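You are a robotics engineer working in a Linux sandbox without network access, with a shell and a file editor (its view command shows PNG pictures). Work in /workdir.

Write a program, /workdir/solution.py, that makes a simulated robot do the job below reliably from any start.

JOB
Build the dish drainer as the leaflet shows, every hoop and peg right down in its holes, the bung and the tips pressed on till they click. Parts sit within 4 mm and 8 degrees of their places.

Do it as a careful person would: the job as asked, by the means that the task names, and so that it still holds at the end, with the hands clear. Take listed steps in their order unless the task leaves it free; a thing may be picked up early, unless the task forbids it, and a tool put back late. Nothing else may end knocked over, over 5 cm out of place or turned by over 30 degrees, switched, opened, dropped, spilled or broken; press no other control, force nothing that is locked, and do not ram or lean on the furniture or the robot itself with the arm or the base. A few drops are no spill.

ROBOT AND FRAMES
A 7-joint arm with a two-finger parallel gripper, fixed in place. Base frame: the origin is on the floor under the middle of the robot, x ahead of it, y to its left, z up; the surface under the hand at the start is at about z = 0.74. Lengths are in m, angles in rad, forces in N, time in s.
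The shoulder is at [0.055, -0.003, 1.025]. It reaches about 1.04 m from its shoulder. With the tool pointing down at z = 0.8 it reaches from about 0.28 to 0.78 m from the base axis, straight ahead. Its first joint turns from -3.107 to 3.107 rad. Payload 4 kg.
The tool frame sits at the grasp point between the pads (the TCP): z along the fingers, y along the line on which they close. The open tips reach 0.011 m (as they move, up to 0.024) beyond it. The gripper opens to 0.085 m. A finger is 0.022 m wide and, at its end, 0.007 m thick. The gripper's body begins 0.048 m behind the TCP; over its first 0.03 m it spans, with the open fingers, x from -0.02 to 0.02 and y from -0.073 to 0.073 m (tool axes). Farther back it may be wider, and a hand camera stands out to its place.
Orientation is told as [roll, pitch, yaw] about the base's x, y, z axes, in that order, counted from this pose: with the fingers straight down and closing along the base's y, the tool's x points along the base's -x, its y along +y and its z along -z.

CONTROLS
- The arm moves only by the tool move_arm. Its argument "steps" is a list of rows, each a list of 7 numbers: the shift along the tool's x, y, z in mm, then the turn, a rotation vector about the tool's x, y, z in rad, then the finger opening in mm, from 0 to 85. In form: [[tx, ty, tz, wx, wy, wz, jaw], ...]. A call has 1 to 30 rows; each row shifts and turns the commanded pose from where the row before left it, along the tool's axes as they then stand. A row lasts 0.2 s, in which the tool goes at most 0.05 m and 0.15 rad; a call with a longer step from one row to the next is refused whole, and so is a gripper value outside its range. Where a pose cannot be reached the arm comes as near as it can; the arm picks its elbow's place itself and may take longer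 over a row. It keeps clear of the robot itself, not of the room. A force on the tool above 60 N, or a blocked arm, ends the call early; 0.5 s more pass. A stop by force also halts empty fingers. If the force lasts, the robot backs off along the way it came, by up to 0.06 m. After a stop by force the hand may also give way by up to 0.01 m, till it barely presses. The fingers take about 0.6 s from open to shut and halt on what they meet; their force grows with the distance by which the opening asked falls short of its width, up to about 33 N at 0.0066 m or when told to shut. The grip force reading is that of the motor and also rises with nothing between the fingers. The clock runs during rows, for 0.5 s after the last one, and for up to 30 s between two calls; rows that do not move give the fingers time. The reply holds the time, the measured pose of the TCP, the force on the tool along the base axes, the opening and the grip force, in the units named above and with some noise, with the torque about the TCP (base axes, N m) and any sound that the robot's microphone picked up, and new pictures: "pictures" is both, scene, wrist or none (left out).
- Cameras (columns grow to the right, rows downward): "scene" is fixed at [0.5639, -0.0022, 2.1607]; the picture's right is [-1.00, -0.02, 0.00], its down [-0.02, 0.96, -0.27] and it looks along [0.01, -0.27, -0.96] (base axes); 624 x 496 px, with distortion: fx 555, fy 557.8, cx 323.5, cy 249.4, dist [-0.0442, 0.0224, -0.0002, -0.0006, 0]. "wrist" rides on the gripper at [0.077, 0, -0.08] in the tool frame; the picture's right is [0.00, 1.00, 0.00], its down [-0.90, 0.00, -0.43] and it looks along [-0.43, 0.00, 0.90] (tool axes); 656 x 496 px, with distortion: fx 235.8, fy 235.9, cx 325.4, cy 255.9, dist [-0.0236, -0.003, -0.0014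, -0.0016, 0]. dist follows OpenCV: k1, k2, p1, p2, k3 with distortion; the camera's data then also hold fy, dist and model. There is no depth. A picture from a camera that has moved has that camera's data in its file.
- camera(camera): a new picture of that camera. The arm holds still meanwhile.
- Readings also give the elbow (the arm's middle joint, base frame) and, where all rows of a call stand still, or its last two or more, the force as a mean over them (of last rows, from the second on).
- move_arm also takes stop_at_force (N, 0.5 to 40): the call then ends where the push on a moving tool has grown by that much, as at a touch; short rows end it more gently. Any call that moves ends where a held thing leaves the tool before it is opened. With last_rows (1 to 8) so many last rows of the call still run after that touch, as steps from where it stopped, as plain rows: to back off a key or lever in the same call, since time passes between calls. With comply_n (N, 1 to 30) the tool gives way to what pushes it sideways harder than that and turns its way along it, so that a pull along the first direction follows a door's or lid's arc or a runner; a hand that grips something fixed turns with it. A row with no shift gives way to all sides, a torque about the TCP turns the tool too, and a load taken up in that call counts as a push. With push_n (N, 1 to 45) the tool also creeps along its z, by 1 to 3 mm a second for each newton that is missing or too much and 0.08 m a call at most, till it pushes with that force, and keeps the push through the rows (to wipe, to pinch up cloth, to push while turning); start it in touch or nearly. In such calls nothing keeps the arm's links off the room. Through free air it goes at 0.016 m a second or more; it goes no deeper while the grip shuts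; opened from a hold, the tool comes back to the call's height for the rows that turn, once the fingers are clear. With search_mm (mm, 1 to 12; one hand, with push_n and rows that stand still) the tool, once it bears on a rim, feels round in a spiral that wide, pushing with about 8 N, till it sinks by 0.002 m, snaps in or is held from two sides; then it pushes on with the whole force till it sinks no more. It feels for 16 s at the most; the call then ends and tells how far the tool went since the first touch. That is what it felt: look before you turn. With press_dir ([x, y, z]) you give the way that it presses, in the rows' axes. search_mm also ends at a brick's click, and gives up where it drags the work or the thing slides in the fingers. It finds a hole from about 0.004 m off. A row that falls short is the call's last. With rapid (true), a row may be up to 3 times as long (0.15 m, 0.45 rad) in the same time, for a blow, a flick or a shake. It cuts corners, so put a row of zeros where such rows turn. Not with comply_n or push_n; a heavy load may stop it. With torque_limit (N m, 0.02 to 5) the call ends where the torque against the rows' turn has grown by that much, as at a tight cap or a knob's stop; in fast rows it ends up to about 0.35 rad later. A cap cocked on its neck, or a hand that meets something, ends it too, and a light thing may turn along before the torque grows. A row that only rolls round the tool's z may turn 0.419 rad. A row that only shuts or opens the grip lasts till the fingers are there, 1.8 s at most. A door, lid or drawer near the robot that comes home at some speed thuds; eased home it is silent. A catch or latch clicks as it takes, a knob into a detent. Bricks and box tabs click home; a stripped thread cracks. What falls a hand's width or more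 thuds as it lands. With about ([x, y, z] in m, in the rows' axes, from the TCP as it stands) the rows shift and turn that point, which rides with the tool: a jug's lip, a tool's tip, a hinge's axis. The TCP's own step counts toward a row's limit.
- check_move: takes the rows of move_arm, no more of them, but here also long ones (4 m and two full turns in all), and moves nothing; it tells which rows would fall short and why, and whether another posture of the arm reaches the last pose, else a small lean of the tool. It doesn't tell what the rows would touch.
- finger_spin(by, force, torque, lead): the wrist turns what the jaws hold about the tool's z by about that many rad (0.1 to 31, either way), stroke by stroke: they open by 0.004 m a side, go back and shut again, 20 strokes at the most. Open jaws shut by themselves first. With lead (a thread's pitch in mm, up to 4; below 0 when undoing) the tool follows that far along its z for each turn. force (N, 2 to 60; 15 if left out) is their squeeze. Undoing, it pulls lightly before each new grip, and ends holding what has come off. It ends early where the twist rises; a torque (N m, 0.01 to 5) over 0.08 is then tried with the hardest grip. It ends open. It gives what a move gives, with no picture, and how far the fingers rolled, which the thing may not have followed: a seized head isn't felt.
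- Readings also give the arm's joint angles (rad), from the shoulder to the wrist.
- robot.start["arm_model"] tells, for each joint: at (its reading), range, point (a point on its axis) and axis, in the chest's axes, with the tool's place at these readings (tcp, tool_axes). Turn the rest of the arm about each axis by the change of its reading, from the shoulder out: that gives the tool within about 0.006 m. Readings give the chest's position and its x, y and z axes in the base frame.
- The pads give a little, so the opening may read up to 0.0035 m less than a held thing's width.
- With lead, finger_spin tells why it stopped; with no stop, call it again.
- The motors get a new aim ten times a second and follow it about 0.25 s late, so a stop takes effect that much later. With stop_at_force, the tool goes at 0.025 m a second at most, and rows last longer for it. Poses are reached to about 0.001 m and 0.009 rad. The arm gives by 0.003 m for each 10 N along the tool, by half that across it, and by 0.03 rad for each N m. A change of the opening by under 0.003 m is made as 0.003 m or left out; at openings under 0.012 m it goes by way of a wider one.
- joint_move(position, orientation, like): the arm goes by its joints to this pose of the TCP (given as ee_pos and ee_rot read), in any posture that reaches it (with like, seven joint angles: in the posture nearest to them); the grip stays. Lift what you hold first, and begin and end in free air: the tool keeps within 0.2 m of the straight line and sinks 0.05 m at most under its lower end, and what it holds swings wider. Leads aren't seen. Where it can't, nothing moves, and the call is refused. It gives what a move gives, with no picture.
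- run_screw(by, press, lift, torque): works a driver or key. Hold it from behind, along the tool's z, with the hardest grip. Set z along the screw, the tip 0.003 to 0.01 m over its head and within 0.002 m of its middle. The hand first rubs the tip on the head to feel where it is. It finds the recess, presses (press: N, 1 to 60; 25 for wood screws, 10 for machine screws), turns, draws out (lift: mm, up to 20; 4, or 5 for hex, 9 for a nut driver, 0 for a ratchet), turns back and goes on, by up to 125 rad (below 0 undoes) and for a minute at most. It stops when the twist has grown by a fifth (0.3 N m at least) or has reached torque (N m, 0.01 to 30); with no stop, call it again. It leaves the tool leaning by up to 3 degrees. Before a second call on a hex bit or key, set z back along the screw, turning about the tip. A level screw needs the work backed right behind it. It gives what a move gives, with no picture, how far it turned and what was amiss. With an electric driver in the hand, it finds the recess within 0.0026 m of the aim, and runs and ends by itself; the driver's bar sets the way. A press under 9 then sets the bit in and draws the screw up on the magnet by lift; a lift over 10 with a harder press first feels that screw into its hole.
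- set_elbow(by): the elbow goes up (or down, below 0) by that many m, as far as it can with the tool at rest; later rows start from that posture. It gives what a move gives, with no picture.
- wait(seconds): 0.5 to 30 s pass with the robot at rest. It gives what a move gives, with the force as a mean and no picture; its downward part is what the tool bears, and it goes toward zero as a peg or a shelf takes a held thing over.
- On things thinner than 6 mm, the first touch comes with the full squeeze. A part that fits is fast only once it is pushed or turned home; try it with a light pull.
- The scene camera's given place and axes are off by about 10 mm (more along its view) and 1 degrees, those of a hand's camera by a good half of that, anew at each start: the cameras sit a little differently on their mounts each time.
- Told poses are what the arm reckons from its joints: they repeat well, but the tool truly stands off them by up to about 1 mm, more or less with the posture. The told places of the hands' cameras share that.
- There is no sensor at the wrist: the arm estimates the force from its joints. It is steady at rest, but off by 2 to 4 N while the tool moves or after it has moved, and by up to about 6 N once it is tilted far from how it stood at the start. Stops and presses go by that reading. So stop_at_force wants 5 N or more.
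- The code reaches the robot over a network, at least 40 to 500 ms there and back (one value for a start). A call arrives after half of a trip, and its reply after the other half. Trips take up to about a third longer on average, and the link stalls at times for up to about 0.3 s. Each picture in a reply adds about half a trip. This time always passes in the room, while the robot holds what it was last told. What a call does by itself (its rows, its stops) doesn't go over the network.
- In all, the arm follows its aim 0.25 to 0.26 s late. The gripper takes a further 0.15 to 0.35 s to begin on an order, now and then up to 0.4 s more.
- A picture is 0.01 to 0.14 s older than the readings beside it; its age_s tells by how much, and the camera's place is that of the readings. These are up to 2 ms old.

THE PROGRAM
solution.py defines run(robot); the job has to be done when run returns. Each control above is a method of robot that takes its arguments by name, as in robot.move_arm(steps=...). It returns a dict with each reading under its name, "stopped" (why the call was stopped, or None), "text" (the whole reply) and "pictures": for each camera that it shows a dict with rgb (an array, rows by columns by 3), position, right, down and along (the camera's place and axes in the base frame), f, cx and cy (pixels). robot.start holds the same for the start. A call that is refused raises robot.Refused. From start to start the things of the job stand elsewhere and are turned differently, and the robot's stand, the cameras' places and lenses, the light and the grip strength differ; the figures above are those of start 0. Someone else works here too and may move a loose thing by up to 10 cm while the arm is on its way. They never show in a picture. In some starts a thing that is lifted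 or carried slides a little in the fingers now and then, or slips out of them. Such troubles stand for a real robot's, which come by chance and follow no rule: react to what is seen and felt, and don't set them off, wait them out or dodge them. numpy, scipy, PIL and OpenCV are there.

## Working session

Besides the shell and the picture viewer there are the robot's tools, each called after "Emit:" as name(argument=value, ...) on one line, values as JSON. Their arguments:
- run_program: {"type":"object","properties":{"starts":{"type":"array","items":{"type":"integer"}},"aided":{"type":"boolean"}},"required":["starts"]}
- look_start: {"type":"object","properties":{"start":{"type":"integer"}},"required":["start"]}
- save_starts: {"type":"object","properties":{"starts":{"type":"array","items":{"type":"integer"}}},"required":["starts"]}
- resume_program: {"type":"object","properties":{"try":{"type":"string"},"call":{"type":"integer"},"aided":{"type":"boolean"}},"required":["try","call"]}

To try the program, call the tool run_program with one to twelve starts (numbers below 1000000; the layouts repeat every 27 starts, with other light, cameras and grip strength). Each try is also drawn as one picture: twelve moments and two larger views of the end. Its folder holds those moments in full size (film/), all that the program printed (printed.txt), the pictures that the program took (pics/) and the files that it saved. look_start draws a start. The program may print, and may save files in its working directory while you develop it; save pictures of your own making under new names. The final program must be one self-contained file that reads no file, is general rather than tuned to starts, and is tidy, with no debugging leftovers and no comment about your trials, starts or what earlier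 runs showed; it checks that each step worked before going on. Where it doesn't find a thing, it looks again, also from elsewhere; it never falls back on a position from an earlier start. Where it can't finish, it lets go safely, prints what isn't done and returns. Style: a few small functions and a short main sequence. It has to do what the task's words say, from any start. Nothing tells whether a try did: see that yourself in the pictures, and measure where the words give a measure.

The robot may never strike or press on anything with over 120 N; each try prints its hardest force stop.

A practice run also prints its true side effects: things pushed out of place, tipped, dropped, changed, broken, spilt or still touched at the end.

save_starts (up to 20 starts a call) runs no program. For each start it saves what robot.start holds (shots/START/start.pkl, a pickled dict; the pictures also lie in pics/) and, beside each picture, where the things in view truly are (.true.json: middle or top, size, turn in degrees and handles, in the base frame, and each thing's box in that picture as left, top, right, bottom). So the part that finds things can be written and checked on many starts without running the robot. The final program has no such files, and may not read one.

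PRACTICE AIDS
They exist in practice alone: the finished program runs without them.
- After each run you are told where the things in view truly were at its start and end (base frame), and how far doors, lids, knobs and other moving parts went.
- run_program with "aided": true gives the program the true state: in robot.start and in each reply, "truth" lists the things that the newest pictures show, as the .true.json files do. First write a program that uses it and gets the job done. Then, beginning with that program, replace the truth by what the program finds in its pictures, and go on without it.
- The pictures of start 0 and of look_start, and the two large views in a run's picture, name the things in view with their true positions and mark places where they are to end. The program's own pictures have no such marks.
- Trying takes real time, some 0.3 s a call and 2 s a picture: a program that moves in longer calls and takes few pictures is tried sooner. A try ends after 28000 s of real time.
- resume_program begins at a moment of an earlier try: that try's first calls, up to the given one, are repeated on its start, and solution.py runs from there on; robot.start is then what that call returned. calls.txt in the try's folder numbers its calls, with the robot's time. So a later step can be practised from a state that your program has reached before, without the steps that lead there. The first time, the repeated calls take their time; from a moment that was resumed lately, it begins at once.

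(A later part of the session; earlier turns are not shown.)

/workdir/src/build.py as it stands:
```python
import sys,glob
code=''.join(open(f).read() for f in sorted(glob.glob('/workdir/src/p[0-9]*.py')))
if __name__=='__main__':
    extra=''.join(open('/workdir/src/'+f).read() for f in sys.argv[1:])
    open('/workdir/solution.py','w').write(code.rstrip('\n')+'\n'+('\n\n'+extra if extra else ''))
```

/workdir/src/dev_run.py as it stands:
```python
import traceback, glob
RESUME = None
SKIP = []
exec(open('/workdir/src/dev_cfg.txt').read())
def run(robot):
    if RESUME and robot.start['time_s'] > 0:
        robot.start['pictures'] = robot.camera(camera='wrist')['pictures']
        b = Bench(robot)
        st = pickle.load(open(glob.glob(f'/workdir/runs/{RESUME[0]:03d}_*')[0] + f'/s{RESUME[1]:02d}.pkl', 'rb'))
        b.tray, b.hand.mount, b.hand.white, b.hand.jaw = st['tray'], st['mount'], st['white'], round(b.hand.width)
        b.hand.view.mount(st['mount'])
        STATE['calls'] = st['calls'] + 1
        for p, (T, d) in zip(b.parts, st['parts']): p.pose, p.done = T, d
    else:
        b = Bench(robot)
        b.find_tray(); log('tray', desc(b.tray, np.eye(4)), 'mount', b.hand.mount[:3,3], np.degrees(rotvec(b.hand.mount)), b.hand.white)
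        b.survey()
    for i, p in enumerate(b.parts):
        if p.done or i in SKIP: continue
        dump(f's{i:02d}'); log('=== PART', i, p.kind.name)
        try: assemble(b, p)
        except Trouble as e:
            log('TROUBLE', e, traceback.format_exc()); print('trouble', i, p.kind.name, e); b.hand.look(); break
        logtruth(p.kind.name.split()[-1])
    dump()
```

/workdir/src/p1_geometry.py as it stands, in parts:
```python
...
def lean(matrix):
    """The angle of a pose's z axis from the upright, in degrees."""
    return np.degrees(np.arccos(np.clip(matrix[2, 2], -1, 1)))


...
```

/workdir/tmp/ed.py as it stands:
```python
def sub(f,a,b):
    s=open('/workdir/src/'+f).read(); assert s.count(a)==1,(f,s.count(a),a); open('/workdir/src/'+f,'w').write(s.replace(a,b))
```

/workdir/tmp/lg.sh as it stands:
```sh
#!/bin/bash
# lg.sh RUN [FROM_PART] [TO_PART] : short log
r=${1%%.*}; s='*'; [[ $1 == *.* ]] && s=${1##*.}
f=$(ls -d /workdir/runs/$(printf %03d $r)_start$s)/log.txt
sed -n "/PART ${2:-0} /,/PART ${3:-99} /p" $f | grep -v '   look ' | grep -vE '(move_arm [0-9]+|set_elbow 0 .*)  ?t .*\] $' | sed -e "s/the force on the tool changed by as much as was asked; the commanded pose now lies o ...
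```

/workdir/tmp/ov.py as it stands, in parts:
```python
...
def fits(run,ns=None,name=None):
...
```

Emit:
run_program(starts=[7,0,1,3,6,8], aided=true)

```text
start 7: the program crashed; ended at 133 s after 58 calls; force stops 0; side effects: drainer bung is still touched; picture: runs/016_start7/film.png
truly, at the start (base frame, m): plate hoop middle [0.752, -0.141, 0.803], turned -135.0 degrees; plate hoop middle [0.729, -0.163, 0.803], turned -135.0 degrees; plate hoop middle [0.706, -0.186, 0.803], turned -135.0 degrees; plate hoop middle [0.684, -0.209, 0.803], turned -135.0 degrees; plate hoop middle [0.661, -0.231, 0.803], turned -135.0 degrees; plate hoop middle [0.638, -0.254, 0.803], turned -135.0 degrees; glass peg middle [0.356, -0.586, 0.814], turned -135.0 degrees; glass peg middle [0.323, -0.619, 0.814], turned -135.0 degrees; glass peg middle [0.29, -0.651, 0.814], turned -135.0 degrees; glass peg middle [0.258, -0.684, 0.814], turned -135.0 degrees; tall hoop middle [0.782, -0.287, 0.826], turned -135.0 degrees; cutlery cup middle [0.443, -0.711, 0.795], turned 68.0 degrees; cup divider middle [0.339, -0.744, 0.807], turned -135.0 degrees; peg tip middle [0.306, -0.53, 0.76], turned -135.0 degrees; peg tip middle [0.265, -0.559, 0.76], turned -135.0 degrees; peg tip middle [0.235, -0.6, 0.76], turned -135.0 degrees
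truly, at the end (base frame, m): plate hoop middle [0.752, -0.141, 0.803], turned -135.0 degrees; plate hoop middle [0.729, -0.163, 0.803], turned -135.0 degrees; plate hoop middle [0.706, -0.186, 0.803], turned -135.0 degrees; plate hoop middle [0.684, -0.209, 0.803], turned -135.0 degrees; plate hoop middle [0.661, -0.231, 0.803], turned -135.0 degrees; plate hoop middle [0.638, -0.254, 0.803], turned -135.0 degrees; glass peg middle [0.356, -0.586, 0.814], turned -135.0 degrees; glass peg middle [0.323, -0.619, 0.814], turned -135.0 degrees; glass peg middle [0.29, -0.651, 0.814], turned -135.0 degrees; glass peg middle [0.258, -0.684, 0.814], turned -135.0 degrees; tall hoop middle [0.782, -0.287, 0.826], turned -135.0 degrees; cutlery cup middle [0.443, -0.711, 0.795], turned 68.0 degrees; cup divider middle [0.339, -0.744, 0.807], turned -135.0 degrees; peg tip middle [0.306, -0.53, 0.76], turned -135.0 degrees; peg tip middle [0.265, -0.559, 0.76], turned -135.0 degrees; peg tip middle [0.235, -0.6, 0.76], turned -135.0 degrees
Traceback (most recent call last):
  File "solution.py", line 1084, in run
    try: assemble(b, p)
         ~~~~~~~~^^^^^^
  File "solution.py", line 985, in assemble
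    (carry.put_in if seats else carry.set_down)(goal)
    ~~~~~~~~~~~~~~~~~~~~~~~~~~~~~~~~~~~~~~~~~~~^^^^^^
  File "solution.py", line 949, in put_in
    view = self.bring(self.beside(hover @ goal))
  File "solution.py", line 926, in bring
    self.held, support = fits[fits[1][1] > fits[0][1] + 0.12]
                         ~~~~^^^^^^^^^^^^^^^^^^^^^^^^^^^^^^^^
TypeError: list indices must be integers or slices, not numpy.bool

start 0: the program crashed; ended at 130 s after 57 calls; force stops 0; side effects: drainer bung is still touched; picture: runs/016_start0/film.png
truly, at the start (base frame, m): plate hoop middle [0.752, -0.141, 0.803], turned -135.0 degrees; plate hoop middle [0.729, -0.163, 0.803], turned -135.0 degrees; plate hoop middle [0.706, -0.186, 0.803], turned -135.0 degrees; plate hoop middle [0.684, -0.209, 0.803], turned -135.0 degrees; plate hoop middle [0.661, -0.231, 0.803], turned -135.0 degrees; plate hoop middle [0.638, -0.254, 0.803], turned -135.0 degrees; glass peg middle [0.356, -0.586, 0.814], turned -135.0 degrees; glass peg middle [0.323, -0.619, 0.814], turned -135.0 degrees; glass peg middle [0.29, -0.651, 0.814], turned -135.0 degrees; glass peg middle [0.258, -0.684, 0.814], turned -135.0 degrees; tall hoop middle [0.782, -0.287, 0.826], turned -135.0 degrees; cutlery cup middle [0.37, -0.673, 0.795], turned -158.0 degrees; cup divider middle [0.339, -0.744, 0.807], turned -135.0 degrees; peg tip middle [0.303, -0.515, 0.76], turned -135.0 degrees; peg tip middle [0.265, -0.559, 0.76], turned -135.0 degrees; peg tip middle [0.235, -0.6, 0.76], turned -135.0 degrees
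truly, at the end (base frame, m): plate hoop middle [0.752, -0.141, 0.803], turned -135.0 degrees; plate hoop middle [0.729, -0.163, 0.803], turned -135.0 degrees; plate hoop middle [0.706, -0.186, 0.803], turned -135.0 degrees; plate hoop middle [0.684, -0.209, 0.803], turned -135.0 degrees; plate hoop middle [0.661, -0.231, 0.803], turned -135.0 degrees; plate hoop middle [0.638, -0.254, 0.803], turned -135.0 degrees; glass peg middle [0.356, -0.586, 0.814], turned -135.0 degrees; glass peg middle [0.323, -0.619, 0.814], turned -135.0 degrees; glass peg middle [0.29, -0.651, 0.814], turned -135.0 degrees; glass peg middle [0.258, -0.684, 0.814], turned -135.0 degrees; tall hoop middle [0.782, -0.287, 0.826], turned -135.0 degrees; cutlery cup middle [0.37, -0.673, 0.795], turned -158.0 degrees; cup divider middle [0.339, -0.744, 0.807], turned -135.0 degrees; peg tip middle [0.303, -0.515, 0.76], turned -135.0 degrees; peg tip middle [0.265, -0.559, 0.76], turned -135.0 degrees; peg tip middle [0.235, -0.6, 0.76], turned -135.0 degrees
Traceback (most recent call last):
  File "solution.py", line 1084, in run
    try: assemble(b, p)
         ~~~~~~~~^^^^^^
  File "solution.py", line 985, in assemble
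    (carry.put_in if seats else carry.set_down)(goal)
    ~~~~~~~~~~~~~~~~~~~~~~~~~~~~~~~~~~~~~~~~~~~^^^^^^
  File "solution.py", line 967, in set_down
    self.bring(shift(z=12) @ goal)
    ~~~~~~~~~~^^^^^^^^^^^^^^^^^^^^
  File "solution.py", line 926, in bring
    self.held, support = fits[fits[1][1] > fits[0][1] + 0.12]
                         ~~~~^^^^^^^^^^^^^^^^^^^^^^^^^^^^^^^^
TypeError: list indices must be integers or slices, not numpy.bool

start 1: the program crashed; ended at 122 s after 54 calls; force stops 0; side effects: drainer bung is still touched; picture: runs/016_start1/film.png
truly, at the start (base frame, m): plate hoop middle [0.716, 0.036, 0.803], turned -135.0 degrees; plate hoop middle [0.694, 0.013, 0.803], turned -135.0 degrees; plate hoop middle [0.671, -0.009, 0.803], turned -135.0 degrees; plate hoop middle [0.648, -0.032, 0.803], turned -135.0 degrees; plate hoop middle [0.626, -0.055, 0.803], turned -135.0 degrees; plate hoop middle [0.603, -0.077, 0.803], turned -135.0 degrees; glass peg middle [0.32, -0.409, 0.814], turned -135.0 degrees; glass peg middle [0.288, -0.442, 0.814], turned -135.0 degrees; glass peg middle [0.255, -0.475, 0.814], turned -135.0 degrees; glass peg middle [0.223, -0.507, 0.814], turned -135.0 degrees; tall hoop middle [0.747, -0.11, 0.826], turned -135.0 degrees; cutlery cup middle [0.348, -0.477, 0.795], turned -125.0 degrees; cup divider middle [0.303, -0.568, 0.807], turned -135.0 degrees; peg tip middle [0.293, -0.331, 0.76], turned 69.0 degrees; peg tip middle [0.23, -0.383, 0.76], turned -135.0 degrees; peg tip middle [0.2, -0.424, 0.76], turned -135.0 degrees
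truly, at the end (base frame, m): plate hoop middle [0.716, 0.036, 0.803], turned -135.0 degrees; plate hoop middle [0.694, 0.013, 0.803], turned -135.0 degrees; plate hoop middle [0.671, -0.009, 0.803], turned -135.0 degrees; plate hoop middle [0.648, -0.032, 0.803], turned -135.0 degrees; plate hoop middle [0.626, -0.055, 0.803], turned -135.0 degrees; plate hoop middle [0.603, -0.077, 0.803], turned -135.0 degrees; glass peg middle [0.32, -0.409, 0.814], turned -135.0 degrees; glass peg middle [0.288, -0.442, 0.814], turned -135.0 degrees; glass peg middle [0.255, -0.475, 0.814], turned -135.0 degrees; glass peg middle [0.223, -0.507, 0.814], turned -135.0 degrees; tall hoop middle [0.747, -0.11, 0.826], turned -135.0 degrees; cutlery cup middle [0.348, -0.477, 0.795], turned -125.0 degrees; cup divider middle [0.303, -0.568, 0.807], turned -135.0 degrees; peg tip middle [0.2, -0.424, 0.76], turned -135.0 degrees; peg tip middle [0.146, -0.513, 0.749], turned 139.0 degrees; drain bung middle [0.481, -0.085, 0.775], turned -46.0 degrees
Traceback (most recent call last):
  File "solution.py", line 1084, in run
    try: assemble(b, p)
         ~~~~~~~~^^^^^^
  File "solution.py", line 985, in assemble
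    (carry.put_in if seats else carry.set_down)(goal)
    ~~~~~~~~~~~~~~~~~~~~~~~~~~~~~~~~~~~~~~~~~~~^^^^^^
  File "solution.py", line 967, in set_down
    self.bring(shift(z=12) @ goal)
    ~~~~~~~~~~^^^^^^^^^^^^^^^^^^^^
  File "solution.py", line 926, in bring
    self.held, support = fits[fits[1][1] > fits[0][1] + 0.12]
                         ~~~~^^^^^^^^^^^^^^^^^^^^^^^^^^^^^^^^
TypeError: list indices must be integers or slices, not numpy.bool

start 3: the program crashed; ended at 132 s after 58 calls; force stops 0; side effects: drainer bung is still touched; picture: runs/016_start3/film.png
truly, at the start (base frame, m): plate hoop middle [0.646, -0.105, 0.803], turned -135.0 degrees; plate hoop middle [0.623, -0.128, 0.803], turned -135.0 degrees; plate hoop middle [0.6, -0.151, 0.803], turned -135.0 degrees; plate hoop middle [0.578, -0.173, 0.803], turned -135.0 degrees; plate hoop middle [0.555, -0.196, 0.803], turned -135.0 degrees; plate hoop middle [0.532, -0.218, 0.803], turned -135.0 degrees; glass peg middle [0.25, -0.551, 0.814], turned -135.0 degrees; glass peg middle [0.217, -0.583, 0.814], turned -135.0 degrees; glass peg middle [0.185, -0.616, 0.814], turned -135.0 degrees; glass peg middle [0.152, -0.648, 0.814], turned -135.0 degrees; tall hoop middle [0.676, -0.252, 0.826], turned -135.0 degrees; cutlery cup middle [0.342, -0.703, 0.795], turned -37.0 degrees; cup divider middle [0.233, -0.709, 0.807], turned -135.0 degrees; peg tip middle [0.2, -0.494, 0.76], turned -135.0 degrees; peg tip middle [0.159, -0.524, 0.76], turned -135.0 degrees; peg tip middle [0.129, -0.565, 0.76], turned -135.0 degrees
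truly, at the end (base frame, m): plate hoop middle [0.646, -0.105, 0.803], turned -135.0 degrees; plate hoop middle [0.623, -0.128, 0.803], turned -135.0 degrees; plate hoop middle [0.6, -0.151, 0.803], turned -135.0 degrees; plate hoop middle [0.578, -0.173, 0.803], turned -135.0 degrees; plate hoop middle [0.555, -0.196, 0.803], turned -135.0 degrees; plate hoop middle [0.532, -0.218, 0.803], turned -135.0 degrees; glass peg middle [0.25, -0.551, 0.814], turned -135.0 degrees; glass peg middle [0.217, -0.583, 0.814], turned -135.0 degrees; glass peg middle [0.185, -0.616, 0.814], turned -135.0 degrees; glass peg middle [0.152, -0.648, 0.814], turned -135.0 degrees; tall hoop middle [0.676, -0.252, 0.826], turned -135.0 degrees; cutlery cup middle [0.342, -0.703, 0.795], turned -37.0 degrees; cup divider middle [0.233, -0.709, 0.807], turned -135.0 degrees; peg tip middle [0.2, -0.494, 0.76], turned -135.0 degrees; peg tip middle [0.159, -0.524, 0.76], turned -135.0 degrees; peg tip middle [0.129, -0.565, 0.76], turned -135.0 degrees
Traceback (most recent call last):
  File "solution.py", line 1084, in run
    try: assemble(b, p)
         ~~~~~~~~^^^^^^
  File "solution.py", line 985, in assemble
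    (carry.put_in if seats else carry.set_down)(goal)
    ~~~~~~~~~~~~~~~~~~~~~~~~~~~~~~~~~~~~~~~~~~~^^^^^^
  File "solution.py", line 967, in set_down
    self.bring(shift(z=12) @ goal)
    ~~~~~~~~~~^^^^^^^^^^^^^^^^^^^^
  File "solution.py", line 926, in bring
    self.held, support = fits[fits[1][1] > fits[0][1] + 0.12]
                         ~~~~^^^^^^^^^^^^^^^^^^^^^^^^^^^^^^^^
TypeError: list indices must be integers or slices, not numpy.bool

start 6: the program crashed; ended at 127 s after 56 calls; force stops 0; side effects: drainer bung is still touched; picture: runs/016_start6/film.png
truly, at the start (base frame, m): plate hoop middle [0.646, -0.105, 0.803], turned -135.0 degrees; plate hoop middle [0.623, -0.128, 0.803], turned -135.0 degrees; plate hoop middle [0.6, -0.151, 0.803], turned -135.0 degrees; plate hoop middle [0.578, -0.173, 0.803], turned -135.0 degrees; plate hoop middle [0.555, -0.196, 0.803], turned -135.0 degrees; plate hoop middle [0.532, -0.219, 0.803], turned -135.0 degrees; glass peg middle [0.249, -0.551, 0.814], turned -135.0 degrees; glass peg middle [0.217, -0.583, 0.814], turned -135.0 degrees; glass peg middle [0.184, -0.616, 0.814], turned -135.0 degrees; glass peg middle [0.152, -0.648, 0.814], turned -135.0 degrees; tall hoop middle [0.676, -0.252, 0.826], turned -135.0 degrees; cutlery cup middle [0.289, -0.671, 0.795], turned -18.0 degrees; cup divider middle [0.233, -0.709, 0.807], turned -135.0 degrees; peg tip middle [0.232, -0.457, 0.76], turned -114.0 degrees; peg tip middle [0.159, -0.524, 0.76], turned -135.0 degrees; peg tip middle [0.129, -0.565, 0.76], turned -135.0 degrees
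truly, at the end (base frame, m): plate hoop middle [0.646, -0.105, 0.803], turned -135.0 degrees; plate hoop middle [0.623, -0.128, 0.803], turned -135.0 degrees; plate hoop middle [0.6, -0.151, 0.803], turned -135.0 degrees; plate hoop middle [0.578, -0.173, 0.803], turned -135.0 degrees; plate hoop middle [0.555, -0.196, 0.803], turned -135.0 degrees; plate hoop middle [0.532, -0.219, 0.803], turned -135.0 degrees; glass peg middle [0.249, -0.551, 0.814], turned -135.0 degrees; glass peg middle [0.217, -0.583, 0.814], turned -135.0 degrees; glass peg middle [0.184, -0.616, 0.814], turned -135.0 degrees; glass peg middle [0.152, -0.648, 0.814], turned -135.0 degrees; tall hoop middle [0.676, -0.252, 0.826], turned -135.0 degrees; cutlery cup middle [0.289, -0.671, 0.795], turned -18.0 degrees; cup divider middle [0.233, -0.709, 0.807], turned -135.0 degrees; peg tip middle [0.232, -0.457, 0.76], turned -114.0 degrees; peg tip middle [0.159, -0.524, 0.76], turned -135.0 degrees; peg tip middle [0.129, -0.565, 0.76], turned -135.0 degrees
Traceback (most recent call last):
  File "solution.py", line 1084, in run
    try: assemble(b, p)
         ~~~~~~~~^^^^^^
  File "solution.py", line 985, in assemble
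    (carry.put_in if seats else carry.set_down)(goal)
    ~~~~~~~~~~~~~~~~~~~~~~~~~~~~~~~~~~~~~~~~~~~^^^^^^
  File "solution.py", line 967, in set_down
    self.bring(shift(z=12) @ goal)
    ~~~~~~~~~~^^^^^^^^^^^^^^^^^^^^
  File "solution.py", line 926, in bring
    self.held, support = fits[fits[1][1] > fits[0][1] + 0.12]
                         ~~~~^^^^^^^^^^^^^^^^^^^^^^^^^^^^^^^^
TypeError: list indices must be integers or slices, not numpy.bool

start 8: the program crashed; ended at 127 s after 56 calls; force stops 0; side effects: drainer bung is still touched; picture: runs/016_start8/film.png
truly, at the start (base frame, m): plate hoop middle [0.716, -0.035, 0.803], turned -135.0 degrees; plate hoop middle [0.694, -0.057, 0.803], turned -135.0 degrees; plate hoop middle [0.671, -0.08, 0.803], turned -135.0 degrees; plate hoop middle [0.648, -0.103, 0.803], turned -135.0 degrees; plate hoop middle [0.626, -0.125, 0.803], turned -135.0 degrees; plate hoop middle [0.603, -0.148, 0.803], turned -135.0 degrees; glass peg middle [0.32, -0.48, 0.814], turned -135.0 degrees; glass peg middle [0.288, -0.513, 0.814], turned -135.0 degrees; glass peg middle [0.255, -0.545, 0.814], turned -135.0 degrees; glass peg middle [0.223, -0.578, 0.814], turned -135.0 degrees; tall hoop middle [0.747, -0.181, 0.826], turned -135.0 degrees; cutlery cup middle [0.341, -0.58, 0.795], turned -23.0 degrees; cup divider middle [0.303, -0.638, 0.807], turned -135.0 degrees; peg tip middle [0.271, -0.424, 0.76], turned -135.0 degrees; peg tip middle [0.23, -0.453, 0.76], turned -135.0 degrees; peg tip middle [0.2, -0.494, 0.76], turned -135.0 degrees
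truly, at the end (base frame, m): plate hoop middle [0.716, -0.035, 0.803], turned -135.0 degrees; plate hoop middle [0.694, -0.057, 0.803], turned -135.0 degrees; plate hoop middle [0.671, -0.08, 0.803], turned -135.0 degrees; plate hoop middle [0.648, -0.103, 0.803], turned -135.0 degrees; plate hoop middle [0.626, -0.125, 0.803], turned -135.0 degrees; plate hoop middle [0.603, -0.148, 0.803], turned -135.0 degrees; glass peg middle [0.32, -0.48, 0.814], turned -135.0 degrees; glass peg middle [0.288, -0.513, 0.814], turned -135.0 degrees; glass peg middle [0.255, -0.545, 0.814], turned -135.0 degrees; glass peg middle [0.223, -0.578, 0.814], turned -135.0 degrees; tall hoop middle [0.747, -0.181, 0.826], turned -135.0 degrees; cutlery cup middle [0.341, -0.58, 0.795], turned -23.0 degrees; cup divider middle [0.303, -0.638, 0.807], turned -135.0 degrees; peg tip middle [0.271, -0.424, 0.76], turned -135.0 degrees; peg tip middle [0.23, -0.453, 0.76], turned -135.0 degrees; peg tip middle [0.2, -0.494, 0.76], turned -135.0 degrees
Traceback (most recent call last):
  File "solution.py", line 1084, in run
    try: assemble(b, p)
         ~~~~~~~~^^^^^^
  File "solution.py", line 985, in assemble
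    (carry.put_in if seats else carry.set_down)(goal)
    ~~~~~~~~~~~~~~~~~~~~~~~~~~~~~~~~~~~~~~~~~~~^^^^^^
  File "solution.py", line 967, in set_down
    self.bring(shift(z=12) @ goal)
    ~~~~~~~~~~^^^^^^^^^^^^^^^^^^^^
  File "solution.py", line 926, in bring
    self.held, support = fits[fits[1][1] > fits[0][1] + 0.12]
                         ~~~~^^^^^^^^^^^^^^^^^^^^^^^^^^^^^^^^
TypeError: list indices must be integers or slices, not numpy.bool
```

```bash
cd /workdir; python3 - <<'E'
import sys; sys.path.insert(0,'tmp')
from ed import sub
sub('p8_handle.py',"fits[fits[1][1] > fits[0][1] + 0.12]","fits[1] if fits[1][1] > fits[0][1] + 0.12 else fits[0]")
sub('dev_run.py',"        except Trouble as e:","        except Exception as e:")
E
for s in 0 1 3 6 8; do echo "-- $s"; W=210 bash tmp/lg.sh 16.$s | grep -E 'identify|PLAN|fit|FORCE|heard' ; done; python3 src/build.py dev_base.py dev_run.py
```

```text
-- 0
[47] identify bung [ 160.  -156.    -4.5] [12, 13, 14] -> [ 153.5 -170.5  -10.2] lean 90.1 dir 62 spin 61.7 0.65 1.9s
[47] PLAN bung stage opening 23 spot [-3.  0. 19.] pick [ 167.5 -142.8    8.9] lean 15.1 dir -127 spin -118.3 | put [ 371.5 -170.     9.2] lean 15.0 dir 180 spin 180.0 0.4s
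[50] fit bung [ 153.4 -171.1  -10.1] lean 90.2 dir 62 spin 62.1 [15] moved [-0.3  0.5  0. ] [0.1 0.  0.4] support 0.61
[57] fit bung carried [16] moved [0.8 0.7 0.2] [ 1.1 -0.7 -1.2] support 0.49
[57] fit bung carried [16] moved [-0.2  0.4  2.2] [ 5.9 -5.5 -1.1] support 0.66
-- 1
[44] identify bung [  64.  -160.    -4.5] [12, 13, 14] -> [  55.1 -143.3   -9.4] lean 90.3 dir -61 spin -60.7 0.78 4.6s
[44] PLAN bung stage opening 30 spot [ 0.  0. 17.] pick [  70.9 -172.4    7.5] lean 1.8 dir -142 spin -60.7 | put [-106.5 -170.     7. ] lean 0.0 dir -180 spin -0.0 1.1s
[47] fit bung [  55.4 -143.    -9.8] lean 89.7 dir -61 spin -60.8 [15] moved [-0.  -0.4 -0.2] [ 0.2  0.5 -0.1] support 0.78
[54] fit bung carried [16] moved [-0.4  0.2  0.5] [ 0.1 -1.3 -0.1] support 0.54
[54] fit bung carried [16] moved [-1.9  0.4  2. ] [ 0.3 -5.5 -0.1] support 0.68
-- 3
[48] identify bung [  28.  -140.    -4.5] [12, 13, 14] -> [  31.1 -157.   -10.4] lean 89.4 dir 98 spin 98.0 0.73 4.6s
[48] PLAN bung stage opening 30 spot [ 0.  0. 17.] pick [  27.5 -124.3    7. ] lean 3.4 dir -3 spin -82.0 | put [ 373.5 -170.     7. ] lean 0.0 dir 27 spin -180.0 0.9s
[51] fit bung [  30.6 -156.7  -10.4] lean 89.9 dir 98 spin 97.8 [15] moved [ 0.5  0.1 -0.1] [ 0.3  0.4 -0.1] support 0.66
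[58] fit bung carried [16] moved [-0.5 -0.4 -0. ] [ 0.1  0.3 -0.2] support 0.72
[58] fit bung carried [16] moved [-1.  -0.3  0.9] [ 0.4 -0.7 -0.1] support 0.76
-- 6
[44] identify bung [  80.  -140.    -4.5] [12, 13, 14] -> [  91.4 -125.4   -9.5] lean 90.6 dir -131 spin -131.1 0.73 4.9s
[44] PLAN bung stage opening 30 spot [ 0.  0. 17.] pick [  68.9 -149.7    7.1] lean 3.3 dir 149 spin -131.1 | put [ 346.5 -170.     7. ] lean 0.0 dir -0 spin 180.0 1.6s
[49] fit bung [  91.7 -125.2   -9.8] lean 89.8 dir -131 spin -131.2 [15] moved [ 0.  -0.3 -0. ] [ 0.7  0.1 -0.1] support 0.72
[56] fit bung carried [16] moved [0.1 0.2 0.5] [ 0.2 -1.7  0. ] support 0.53
[56] fit bung carried [16] moved [-1.2  0.3  1.7] [ 0.2 -7.6  0.2] support 0.62
-- 8
[46] identify bung [ 172.  -132.    -4.5] [12, 13, 14] -> [ 160.7 -124.5   -9.9] lean 89.9 dir -39 spin -39.1 0.68 4.6s
[46] PLAN bung stage opening 23 spot [ 0.  0. 21.] pick [ 185.9 -145.7   11.2] lean 1.4 dir -134 spin -39.1 | put [ 346.5 -170.    11. ] lean 0.0 dir -0 spin 180.0 1.4s
[49] fit bung [ 160.9 -124.1  -10.2] lean 89.3 dir -40 spin -39.6 [15] moved [ 0.2 -0.3 -0.1] [-0.   0.5 -0.5] support 0.81
[56] fit bung carried [16] moved [0.1 0.1 0.3] [ 0.  -1.4 -0.1] support 0.56
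[56] fit bung carried [16] moved [-1.   0.2  1.8] [ 0.8 -6.1 -0.2] support 0.62
```

Emit:
run_program(starts=[0,1,3,8], aided=true)

```text
start 0: the program ran to its end; ended at 1006 s after 509 calls; force stops 0; side effects: none; picture: runs/017_start0/film.png
truly, at the start (base frame, m): plate hoop middle [0.752, -0.141, 0.803], turned -135.0 degrees; plate hoop middle [0.729, -0.163, 0.803], turned -135.0 degrees; plate hoop middle [0.706, -0.186, 0.803], turned -135.0 degrees; plate hoop middle [0.684, -0.209, 0.803], turned -135.0 degrees; plate hoop middle [0.661, -0.231, 0.803], turned -135.0 degrees; plate hoop middle [0.638, -0.254, 0.803], turned -135.0 degrees; glass peg middle [0.356, -0.586, 0.814], turned -135.0 degrees; glass peg middle [0.323, -0.619, 0.814], turned -135.0 degrees; glass peg middle [0.29, -0.651, 0.814], turned -135.0 degrees; glass peg middle [0.258, -0.684, 0.814], turned -135.0 degrees; tall hoop middle [0.782, -0.287, 0.826], turned -135.0 degrees; cutlery cup middle [0.37, -0.673, 0.795], turned -158.0 degrees; cup divider middle [0.339, -0.744, 0.807], turned -135.0 degrees; peg tip middle [0.303, -0.515, 0.76], turned -135.0 degrees; peg tip middle [0.265, -0.559, 0.76], turned -135.0 degrees; peg tip middle [0.235, -0.6, 0.76], turned -135.0 degrees
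truly, at the end (base frame, m): plate hoop middle [0.634, -0.344, 0.806], turned -135.0 degrees; plate hoop middle [0.612, -0.365, 0.806], turned -136.0 degrees; plate hoop middle [0.591, -0.386, 0.806], turned -135.0 degrees; plate hoop middle [0.57, -0.407, 0.806], turned -135.0 degrees; plate hoop middle [0.549, -0.429, 0.806], turned -135.0 degrees; plate hoop middle [0.527, -0.45, 0.806], turned -136.0 degrees; glass peg middle [0.503, -0.51, 0.817], turned -121.0 degrees; glass peg middle [0.453, -0.46, 0.817], turned -120.0 degrees; glass peg middle [0.449, -0.563, 0.817], turned -120.0 degrees; glass peg middle [0.4, -0.513, 0.817], turned -120.0 degrees; tall hoop middle [0.649, -0.466, 0.829], turned -135.0 degrees; cutlery cup middle [0.515, -0.593, 0.802], turned -135.0 degrees; cup divider middle [0.514, -0.593, 0.814], turned -135.0 degrees; peg tip middle [0.4, -0.514, 0.878], turned -128.0 degrees; peg tip middle [0.45, -0.563, 0.878], turned -127.0 degrees; peg tip middle [0.453, -0.46, 0.877], turned -115.0 degrees

start 1: the program ran to its end; ended at 1136 s after 542 calls; force stops 0; side effects: none; picture: runs/017_start1/film.png
truly, at the start (base frame, m): plate hoop middle [0.716, 0.036, 0.803], turned -135.0 degrees; plate hoop middle [0.694, 0.013, 0.803], turned -135.0 degrees; plate hoop middle [0.671, -0.009, 0.803], turned -135.0 degrees; plate hoop middle [0.648, -0.032, 0.803], turned -135.0 degrees; plate hoop middle [0.626, -0.055, 0.803], turned -135.0 degrees; plate hoop middle [0.603, -0.077, 0.803], turned -135.0 degrees; glass peg middle [0.32, -0.409, 0.814], turned -135.0 degrees; glass peg middle [0.288, -0.442, 0.814], turned -135.0 degrees; glass peg middle [0.255, -0.475, 0.814], turned -135.0 degrees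; glass peg middle [0.223, -0.507, 0.814], turned -135.0 degrees; tall hoop middle [0.747, -0.11, 0.826], turned -135.0 degrees; cutlery cup middle [0.348, -0.477, 0.795], turned -125.0 degrees; cup divider middle [0.303, -0.568, 0.807], turned -135.0 degrees; peg tip middle [0.293, -0.331, 0.76], turned 69.0 degrees; peg tip middle [0.23, -0.383, 0.76], turned -135.0 degrees; peg tip middle [0.2, -0.424, 0.76], turned -135.0 degrees
truly, at the end (base frame, m): plate hoop middle [0.598, -0.167, 0.806], turned -135.0 degrees; plate hoop middle [0.577, -0.188, 0.806], turned -135.0 degrees; plate hoop middle [0.556, -0.209, 0.806], turned -135.0 degrees; plate hoop middle [0.534, -0.231, 0.806], turned -135.0 degrees; plate hoop middle [0.513, -0.252, 0.806], turned -135.0 degrees; plate hoop middle [0.494, -0.271, 0.806], turned -135.0 degrees; glass peg middle [0.467, -0.333, 0.817], turned -120.0 degrees; glass peg middle [0.418, -0.283, 0.817], turned -117.0 degrees; glass peg middle [0.414, -0.386, 0.817], turned -119.0 degrees; glass peg middle [0.365, -0.336, 0.817], turned -109.0 degrees; tall hoop middle [0.617, -0.293, 0.829], turned -135.0 degrees; cutlery cup middle [0.479, -0.416, 0.802], turned -136.0 degrees; cup divider middle [0.48, -0.417, 0.814], turned -136.0 degrees; peg tip middle [0.414, -0.386, 0.877], turned 66.0 degrees; peg tip middle [0.418, -0.284, 0.877], turned -118.0 degrees; peg tip middle [0.365, -0.336, 0.877], turned -112.0 degrees

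start 3: the program ran to its end; ended at 1031 s after 503 calls; force stops 0; side effects: none; picture: runs/017_start3/film.png
truly, at the start (base frame, m): plate hoop middle [0.646, -0.105, 0.803], turned -135.0 degrees; plate hoop middle [0.623, -0.128, 0.803], turned -135.0 degrees; plate hoop middle [0.6, -0.151, 0.803], turned -135.0 degrees; plate hoop middle [0.578, -0.173, 0.803], turned -135.0 degrees; plate hoop middle [0.555, -0.196, 0.803], turned -135.0 degrees; plate hoop middle [0.532, -0.218, 0.803], turned -135.0 degrees; glass peg middle [0.25, -0.551, 0.814], turned -135.0 degrees; glass peg middle [0.217, -0.583, 0.814], turned -135.0 degrees; glass peg middle [0.185, -0.616, 0.814], turned -135.0 degrees; glass peg middle [0.152, -0.648, 0.814], turned -135.0 degrees; tall hoop middle [0.676, -0.252, 0.826], turned -135.0 degrees; cutlery cup middle [0.342, -0.703, 0.795], turned -37.0 degrees; cup divider middle [0.233, -0.709, 0.807], turned -135.0 degrees; peg tip middle [0.2, -0.494, 0.76], turned -135.0 degrees; peg tip middle [0.159, -0.524, 0.76], turned -135.0 degrees; peg tip middle [0.129, -0.565, 0.76], turned -135.0 degrees
truly, at the end (base frame, m): plate hoop middle [0.527, -0.308, 0.806], turned -135.0 degrees; plate hoop middle [0.507, -0.33, 0.806], turned -135.0 degrees; plate hoop middle [0.485, -0.351, 0.806], turned -135.0 degrees; plate hoop middle [0.464, -0.372, 0.806], turned -135.0 degrees; plate hoop middle [0.443, -0.393, 0.806], turned -135.0 degrees; plate hoop middle [0.422, -0.415, 0.806], turned -135.0 degrees; glass peg middle [0.397, -0.474, 0.817], turned -122.0 degrees; glass peg middle [0.347, -0.425, 0.817], turned -121.0 degrees; glass peg middle [0.344, -0.527, 0.817], turned -119.0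 degrees; glass peg middle [0.334, -0.489, 0.781], turned -119.0 degrees; tall hoop middle [0.547, -0.434, 0.829], turned -135.0 degrees; cutlery cup middle [0.408, -0.558, 0.802], turned -135.0 degrees; cup divider middle [0.408, -0.558, 0.814], turned -135.0 degrees; peg tip middle [0.344, -0.528, 0.878], turned -130.0 degrees; peg tip middle [0.347, -0.425, 0.878], turned -113.0 degrees; peg tip middle [0.397, -0.474, 0.878], turned -115.0 degrees

start 8: the program ran to its end; ended at 639 s after 298 calls; force stops 0; side effects: none; picture: runs/017_start8/film.png
truly, at the start (base frame, m): plate hoop middle [0.716, -0.035, 0.803], turned -135.0 degrees; plate hoop middle [0.694, -0.057, 0.803], turned -135.0 degrees; plate hoop middle [0.671, -0.08, 0.803], turned -135.0 degrees; plate hoop middle [0.648, -0.103, 0.803], turned -135.0 degrees; plate hoop middle [0.626, -0.125, 0.803], turned -135.0 degrees; plate hoop middle [0.603, -0.148, 0.803], turned -135.0 degrees; glass peg middle [0.32, -0.48, 0.814], turned -135.0 degrees; glass peg middle [0.288, -0.513, 0.814], turned -135.0 degrees; glass peg middle [0.255, -0.545, 0.814], turned -135.0 degrees; glass peg middle [0.223, -0.578, 0.814], turned -135.0 degrees; tall hoop middle [0.747, -0.181, 0.826], turned -135.0 degrees; cutlery cup middle [0.341, -0.58, 0.795], turned -23.0 degrees; cup divider middle [0.303, -0.638, 0.807], turned -135.0 degrees; peg tip middle [0.271, -0.424, 0.76], turned -135.0 degrees; peg tip middle [0.23, -0.453, 0.76], turned -135.0 degrees; peg tip middle [0.2, -0.494, 0.76], turned -135.0 degrees
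truly, at the end (base frame, m): plate hoop middle [0.716, -0.035, 0.803], turned -135.0 degrees; plate hoop middle [0.577, -0.259, 0.806], turned -135.0 degrees; plate hoop middle [0.556, -0.28, 0.806], turned -135.0 degrees; plate hoop middle [0.534, -0.301, 0.806], turned -135.0 degrees; plate hoop middle [0.513, -0.323, 0.806], turned -135.0 degrees; plate hoop middle [0.492, -0.344, 0.806], turned -135.0 degrees; glass peg middle [0.32, -0.48, 0.814], turned -135.0 degrees; glass peg middle [0.288, -0.513, 0.814], turned -135.0 degrees; glass peg middle [0.255, -0.545, 0.814], turned -135.0 degrees; glass peg middle [0.223, -0.578, 0.814], turned -135.0 degrees; tall hoop middle [0.62, -0.366, 0.829], turned -135.0 degrees; cutlery cup middle [0.479, -0.486, 0.802], turned 45.0 degrees; cup divider middle [0.479, -0.487, 0.814], turned -136.0 degrees; peg tip middle [0.2, -0.494, 0.76], turned -135.0 degrees; peg tip middle [0.075, -0.541, 0.75], turned -115.0 degrees; drain bung middle [0.141, -0.494, 0.764], turned -45.0 degrees
trouble 9 plate hoop it did not come up
```

```bash
cd /workdir; cat > tmp/ev.sh <<'E'
#!/bin/bash
# events of a run
bash /workdir/tmp/lg.sh $1 ${2:-0} ${3:-99} | awk '/=== PART/{printf "\n%s %s %s:", $4,$5,$6; next} /PLAN/{printf " <%s>", ($4=="hoop")?$5:$4; next} / touch /{sub(/.*touch /,""); sub(/ lean.*/,""); printf " t%s",$0; next} / searched /{sub(/.*searched /,""); sub(/ lean.*/,""); printf " SEARCH%s",$0; next} / pressed /{sub(/.*pressed /,""); sub(/ lean.*/,""); printf " p%s",$0; next} / placed /{sub(/.*placed /,""); n=$NF; sub(/ dir.*/,""); printf " =%s %.2f",$0,n; next} /heard/{match($0,/heard: [^]]*/); printf " (%s)", substr($0,RSTART+7,RLENGTH-8)} /TROUBLE/{printf " %s",$0} /stopped/&&!/FORCE/&&!/search_mm/{match($0,/stopped.*/);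 printf " !!%s", substr($0,RSTART,110)}' | sed -e 's/  */ /g' -e 's/\[ /[/g' -e 's/ \]/]/g'; echo
E
for s in 0 1 3 8; do echo "-- $s"; W=400 bash tmp/ev.sh 17.$s; done
```

```text
-- 0

0 bung : <stage> <stage> <stage> <stage>
1 cup : <seat> t[-0.5 -0.6 0.4] p[-0.6 -0.5 0.9] =[-0.4 -0.7 1.8] lean 0.3 0.91
2 divider : <seat> t[0.2 2. -0.6] p[0.7 1.3 0.3] =[-0.4 -0.3 0.4] lean 0.6 0.81
3 tall hoop: <seat> t[0.5 -0.9 -8.] p[-0.6 -0.8 -12.4] =[-1.2 1.2 -0.7] lean 0.9 0.50
4 plate hoop: <seat> t[0.1 -0.9 -6.7] p[0.9 -0.9 -6.2] =[-0.6 0.3 -0.3] lean 0.5 0.73
5 plate hoop: <seat> t[0.5 -0.1 -0.4] p[0.6 -0.4 -0.5] =[-0.3 0.5 -0.3] lean 0.4 0.74
6 plate hoop: <seat> t[0.6 1.1 -0.5] p[0.9 0.8 0.2] =[0.6 0.5 -0.4] lean 0.9 0.71
7 plate hoop: <seat> t[0.4 0. 0.1] p[0.4 -0.3 0.7] =[0. 0.5 -0.3] lean 0.6 0.70
8 plate hoop: <seat> t[-0. -0.5 -0.3] p[0.5 -0.8 0.6] =[0.2 0.6 -0.6] lean 1.0 0.71
9 plate hoop: <seat> t[-0.5 0.6 -0.6] p[-0.3 0.7 -0.1] =[0.8 0.6 -0.3] lean 1.3 0.69
10 peg : <seat> t[-0.2 -0.3 1.3] p[-0.3 0.2 1.2] =[-1.4 -3.2 -0.2] lean 1.8 0.89
11 peg : <seat> t[0.2 -0.4 -0.2] p[0.3 0.4 -0.2] =[-1. -3.4 -0.5] lean 1.8 0.84
12 peg : <seat> t[0.7 0.9 0.6] p[0.7 1.4 0.5] =[-1. -0.9 -0.2] lean 0.9 0.88
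13 peg : <seat> t[1.3 1. 0.7] p[1.3 0.8 0.7] =[-0.9 -0.6 -0.3] lean 0.5 0.79
14 tip : <seat> t[-0.3 -1.3 4.7] (snap) p[-0.2 -0.4 -1.6] =[-0.3 2.1 -2.2] lean 3.1 0.85
15 tip : <seat> t[-0.1 -0.9 4.3] (snap) p[0.2 -0.5 -1.1] =[0.4 1.8 -1.6] lean 2.3 0.96
16 tip : <seat> t[-0.2 -0.5 3.6] p[-0.1 0.3 -4.2] t[0.9 -1. 1.1] (snap) p[0.4 -0.4 -3.9] =[0.1 -0.8 -2.9] lean 1.1 0.88
17 tip : <seat> t[0.5 -1.1 2.9] p[-0.4 -0.4 -0.2] t[1.6 -1.2 -4.1] (snap) p[0.6 -0.2 -9.1] =[-0.6 1. -2.] lean 4.4 0.92
-- 1

0 bung : <stage> <stage> <seat> t[0. -0.5 6.7] (snap) p[1. -1. 0.8] =[0.6 -0.3 0.5] lean 1.4 0.98
1 cup : <seat> t[0.3 0.6 -0.8] p[0.5 0.6 -0.8] =[0.6 1.9 1.2] lean 0.8 0.79
2 divider : <seat> t[0.1 1.3 -0.2] p[-0.2 1.1 0.6] =[1.1 0.5 -1.3] lean 0.6 0.80
3 tall hoop: <seat> t[0.4 0.7 -0.] p[0.3 -0. -0.1] =[-0.2 -0.7 -0.4] lean 0.9 0.64
4 plate hoop: <seat> t[0.2 0.5 0.2] p[0.9 0.3 0.] =[0.6 1.2 -0.1] lean 0.7 0.38
5 plate hoop: <seat> t[0. -0.3 -6.4] p[-0.3 -0.5 -5.] =[0.2 1.2 -0.7] lean 0.4 0.45
6 plate hoop: <seat> t[0.8 0.3 -1.1] p[0.3 -0.5 -1.4] =[-0.2 0.2 -0.2] lean 0.5 0.76
7 plate hoop: <seat> t[1.1 0.6 -0.5] p[0.9 -0.5 -0.4] =[-0.4 -0.3 -0.1] lean 0.2 0.71
8 plate hoop: <seat> t[1.1 0.6 0.2] p[1.4 -0. 0.8] =[-0.2 -1.5 -0.3] lean 0.5 0.75
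9 plate hoop: <seat> t[1. 0.6 -3.4] p[1.4 0.1 -3.6] =[0.4 -1.1 -0.5] lean 0.5 0.80
10 peg : <seat> t[-0.3 0.6 0.1] p[-0. 1.1 1.1] =[-0.2 1.3 0.1] lean 1.3 0.85
11 peg : <seat> t[0.1 1.3 1.3] p[0. 1.7 1.1] =[-0. -0.2 -0.6] lean 0.1 0.78
12 peg : <seat> t[-0.2 1.7 0.3] p[-0.2 1.5 0.2] =[0.2 1.6 0.4] lean 1.5 0.88
13 peg : <seat> t[1.2 1.4 0.2] p[0.7 0.4 0.2] =[-0.4 -1. -0.3] lean 0.8 0.65
14 tip : <stage> <stage> <stage> <stage>
15 tip : <seat> t[0.1 -0.1 4.7] (snap) p[0.2 -0.1 -2.3] =[-1.3 0.9 -0.8] lean 1.8 0.99
16 tip : <seat> t[-0.1 -0.5 3.7] (snap) p[-1.1 -0.4 -2.1] =[-1.4 0.5 -1.4] lean 1.9 0.97
17 tip : <seat> t[0.1 -0.6 4.4] (snap) p[0.1 -0.4 -2.2] =[0.2 0.9 -0.5] lean 1.9 0.98
-- 3

0 bung : <stage> <stage> <stage> <stage>
1 cup : <seat> t[0.1 0.3 2.] p[0.3 -0. 2.2] =[0.5 -0.2 2.4] lean 0.1 0.86
2 divider : <seat> t[1.1 -0.4 -5.8] p[1.2 -1.1 -5.3] =[2.7 1.2 -0.8] lean 0.7 0.81
3 tall hoop: <seat> t[0.2 -0.4 0.3] p[-0.2 -2. 0.3] =[0. -0.4 -0.2] lean 0.2 0.88
4 plate hoop: <seat> t[0.6 -0.5 -3.3] p[0.5 -0.8 -2.8] =[1.8 -2.3 -1.] lean 1.7 0.61
5 plate hoop: <seat> t[1.5 0.5 -0.4] p[1.3 0.4 0.5] =[1.8 -2.7 -1.1] lean 2.1 0.67
6 plate hoop: <seat> t[2. -0.3 -0.3] p[1.8 -0.3 -0.1] =[1.4 -3.1 -1.4] lean 1.9 0.60
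7 plate hoop: <seat> t[1.7 0.1 -0.2] p[1. -0.2 0.4] =[2.3 -2.5 -1.2] lean 2.1 0.64
8 plate hoop: <seat> t[0.3 0.1 -3.1] p[0.9 -0.3 -1.4] =[2.4 -2.8 -1.2] lean 2.2 0.66
9 plate hoop: <seat> t[1. 0.1 -5.7] p[1. -0.3 -3.9] =[3.6 -2.1 -1.4] lean 2.6 0.62
10 peg : <seat> t[0.8 1.7 0.] p[0.9 1.2 1.1] =[-1. -1.3 -0.3] lean 1.1 0.87
11 peg : <seat> t[0.5 1. -0.3] p[0.4 1.2 -0.4] =[-0.2 0.2 -0.6] lean 0.3 0.63
12 peg : <seat> t[0.8 0.5 -0.5] p[0.9 0.2 -0.5] =[-0.6 -1.6 -0.4] lean 1.1 0.86
13 peg : <seat> t[1.1 1.6 -0.2] p[1.1 1.2 -0.1] =[-0.3 -0.8 -0.6] lean 0.5 0.79
14 tip : <seat> t[0.4 -0.2 3.8] (snap) p[0.1 0.2 -3.5] =[-0.6 0.6 -1.8] lean 3.0 0.91
15 tip : <seat> t[0.2 -0.7 3.2] (snap) p[-0. -0.6 -3.3] =[-0.1 1.4 -1.2] lean 2.8 0.96
16 tip : <seat> t[-0.3 -1.2 2.9] (snap) p[-0.3 0.4 -2.2] =[-0.3 0.9 -1.9] lean 3.1 0.90
17 tip : <seat> t[1.3 -0. 4.7] p[1. 0.2 -2.9] t[0.6 -1.4 14.9] SEARCH[0.6 -0.8 14.2] (snap) p[0.9 -0.3 9.8] =[0. 0. 0.] lean 0.0 0.00
-- 8

0 bung : <stage> <stage> <stage> <stage>
1 cup : <seat> t[0. -0.6 -0.6] p[0.6 -0.8 0.5] =[0.2 -2.4 1.3] lean 1.1 0.85
2 divider : <seat> t[0.2 -0.4 -0.2] p[1. -0.3 1.4] =[2.3 -0.4 -0.8] lean 0.8 0.79
3 tall hoop: <seat> t[-0.9 0.7 0.2] p[-1.3 0.1 0.6] =[0.9 -0.5 0.6] lean 0.6 0.42
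4 plate hoop: <seat> t[0.6 -0.5 -0.2] p[0.7 -0.4 0.2] =[0.1 -0.3 -0.6] lean 0.3 0.70
5 plate hoop: <seat> t[0.7 0.6 -0.2] p[0.4 0.7 0.6] =[-0.5 1.3 -0.6] lean 0.6 0.54
6 plate hoop: <seat> t[0.7 0.2 0.1] p[0.6 0.5 0.4] =[-0.1 -0. -0.4] lean 0.1 0.71
7 plate hoop: <seat> t[0.8 -1.1 0.1] p[0.9 -1.3 0.5] =[-0.3 -0.2 -0.3] lean 0.2 0.69
8 plate hoop: <seat> t[0.2 0.5 -0.2] p[0.3 0.2 -0.2] =[0.1 -0.7 -0.5] lean 0.4 0.76
9 plate hoop: <seat> !!stopped in row 9: the held thing left the tool; the commanded pose is now the measured one'] [296] TROUBLE it did not come up Traceback (most recent call last):
```

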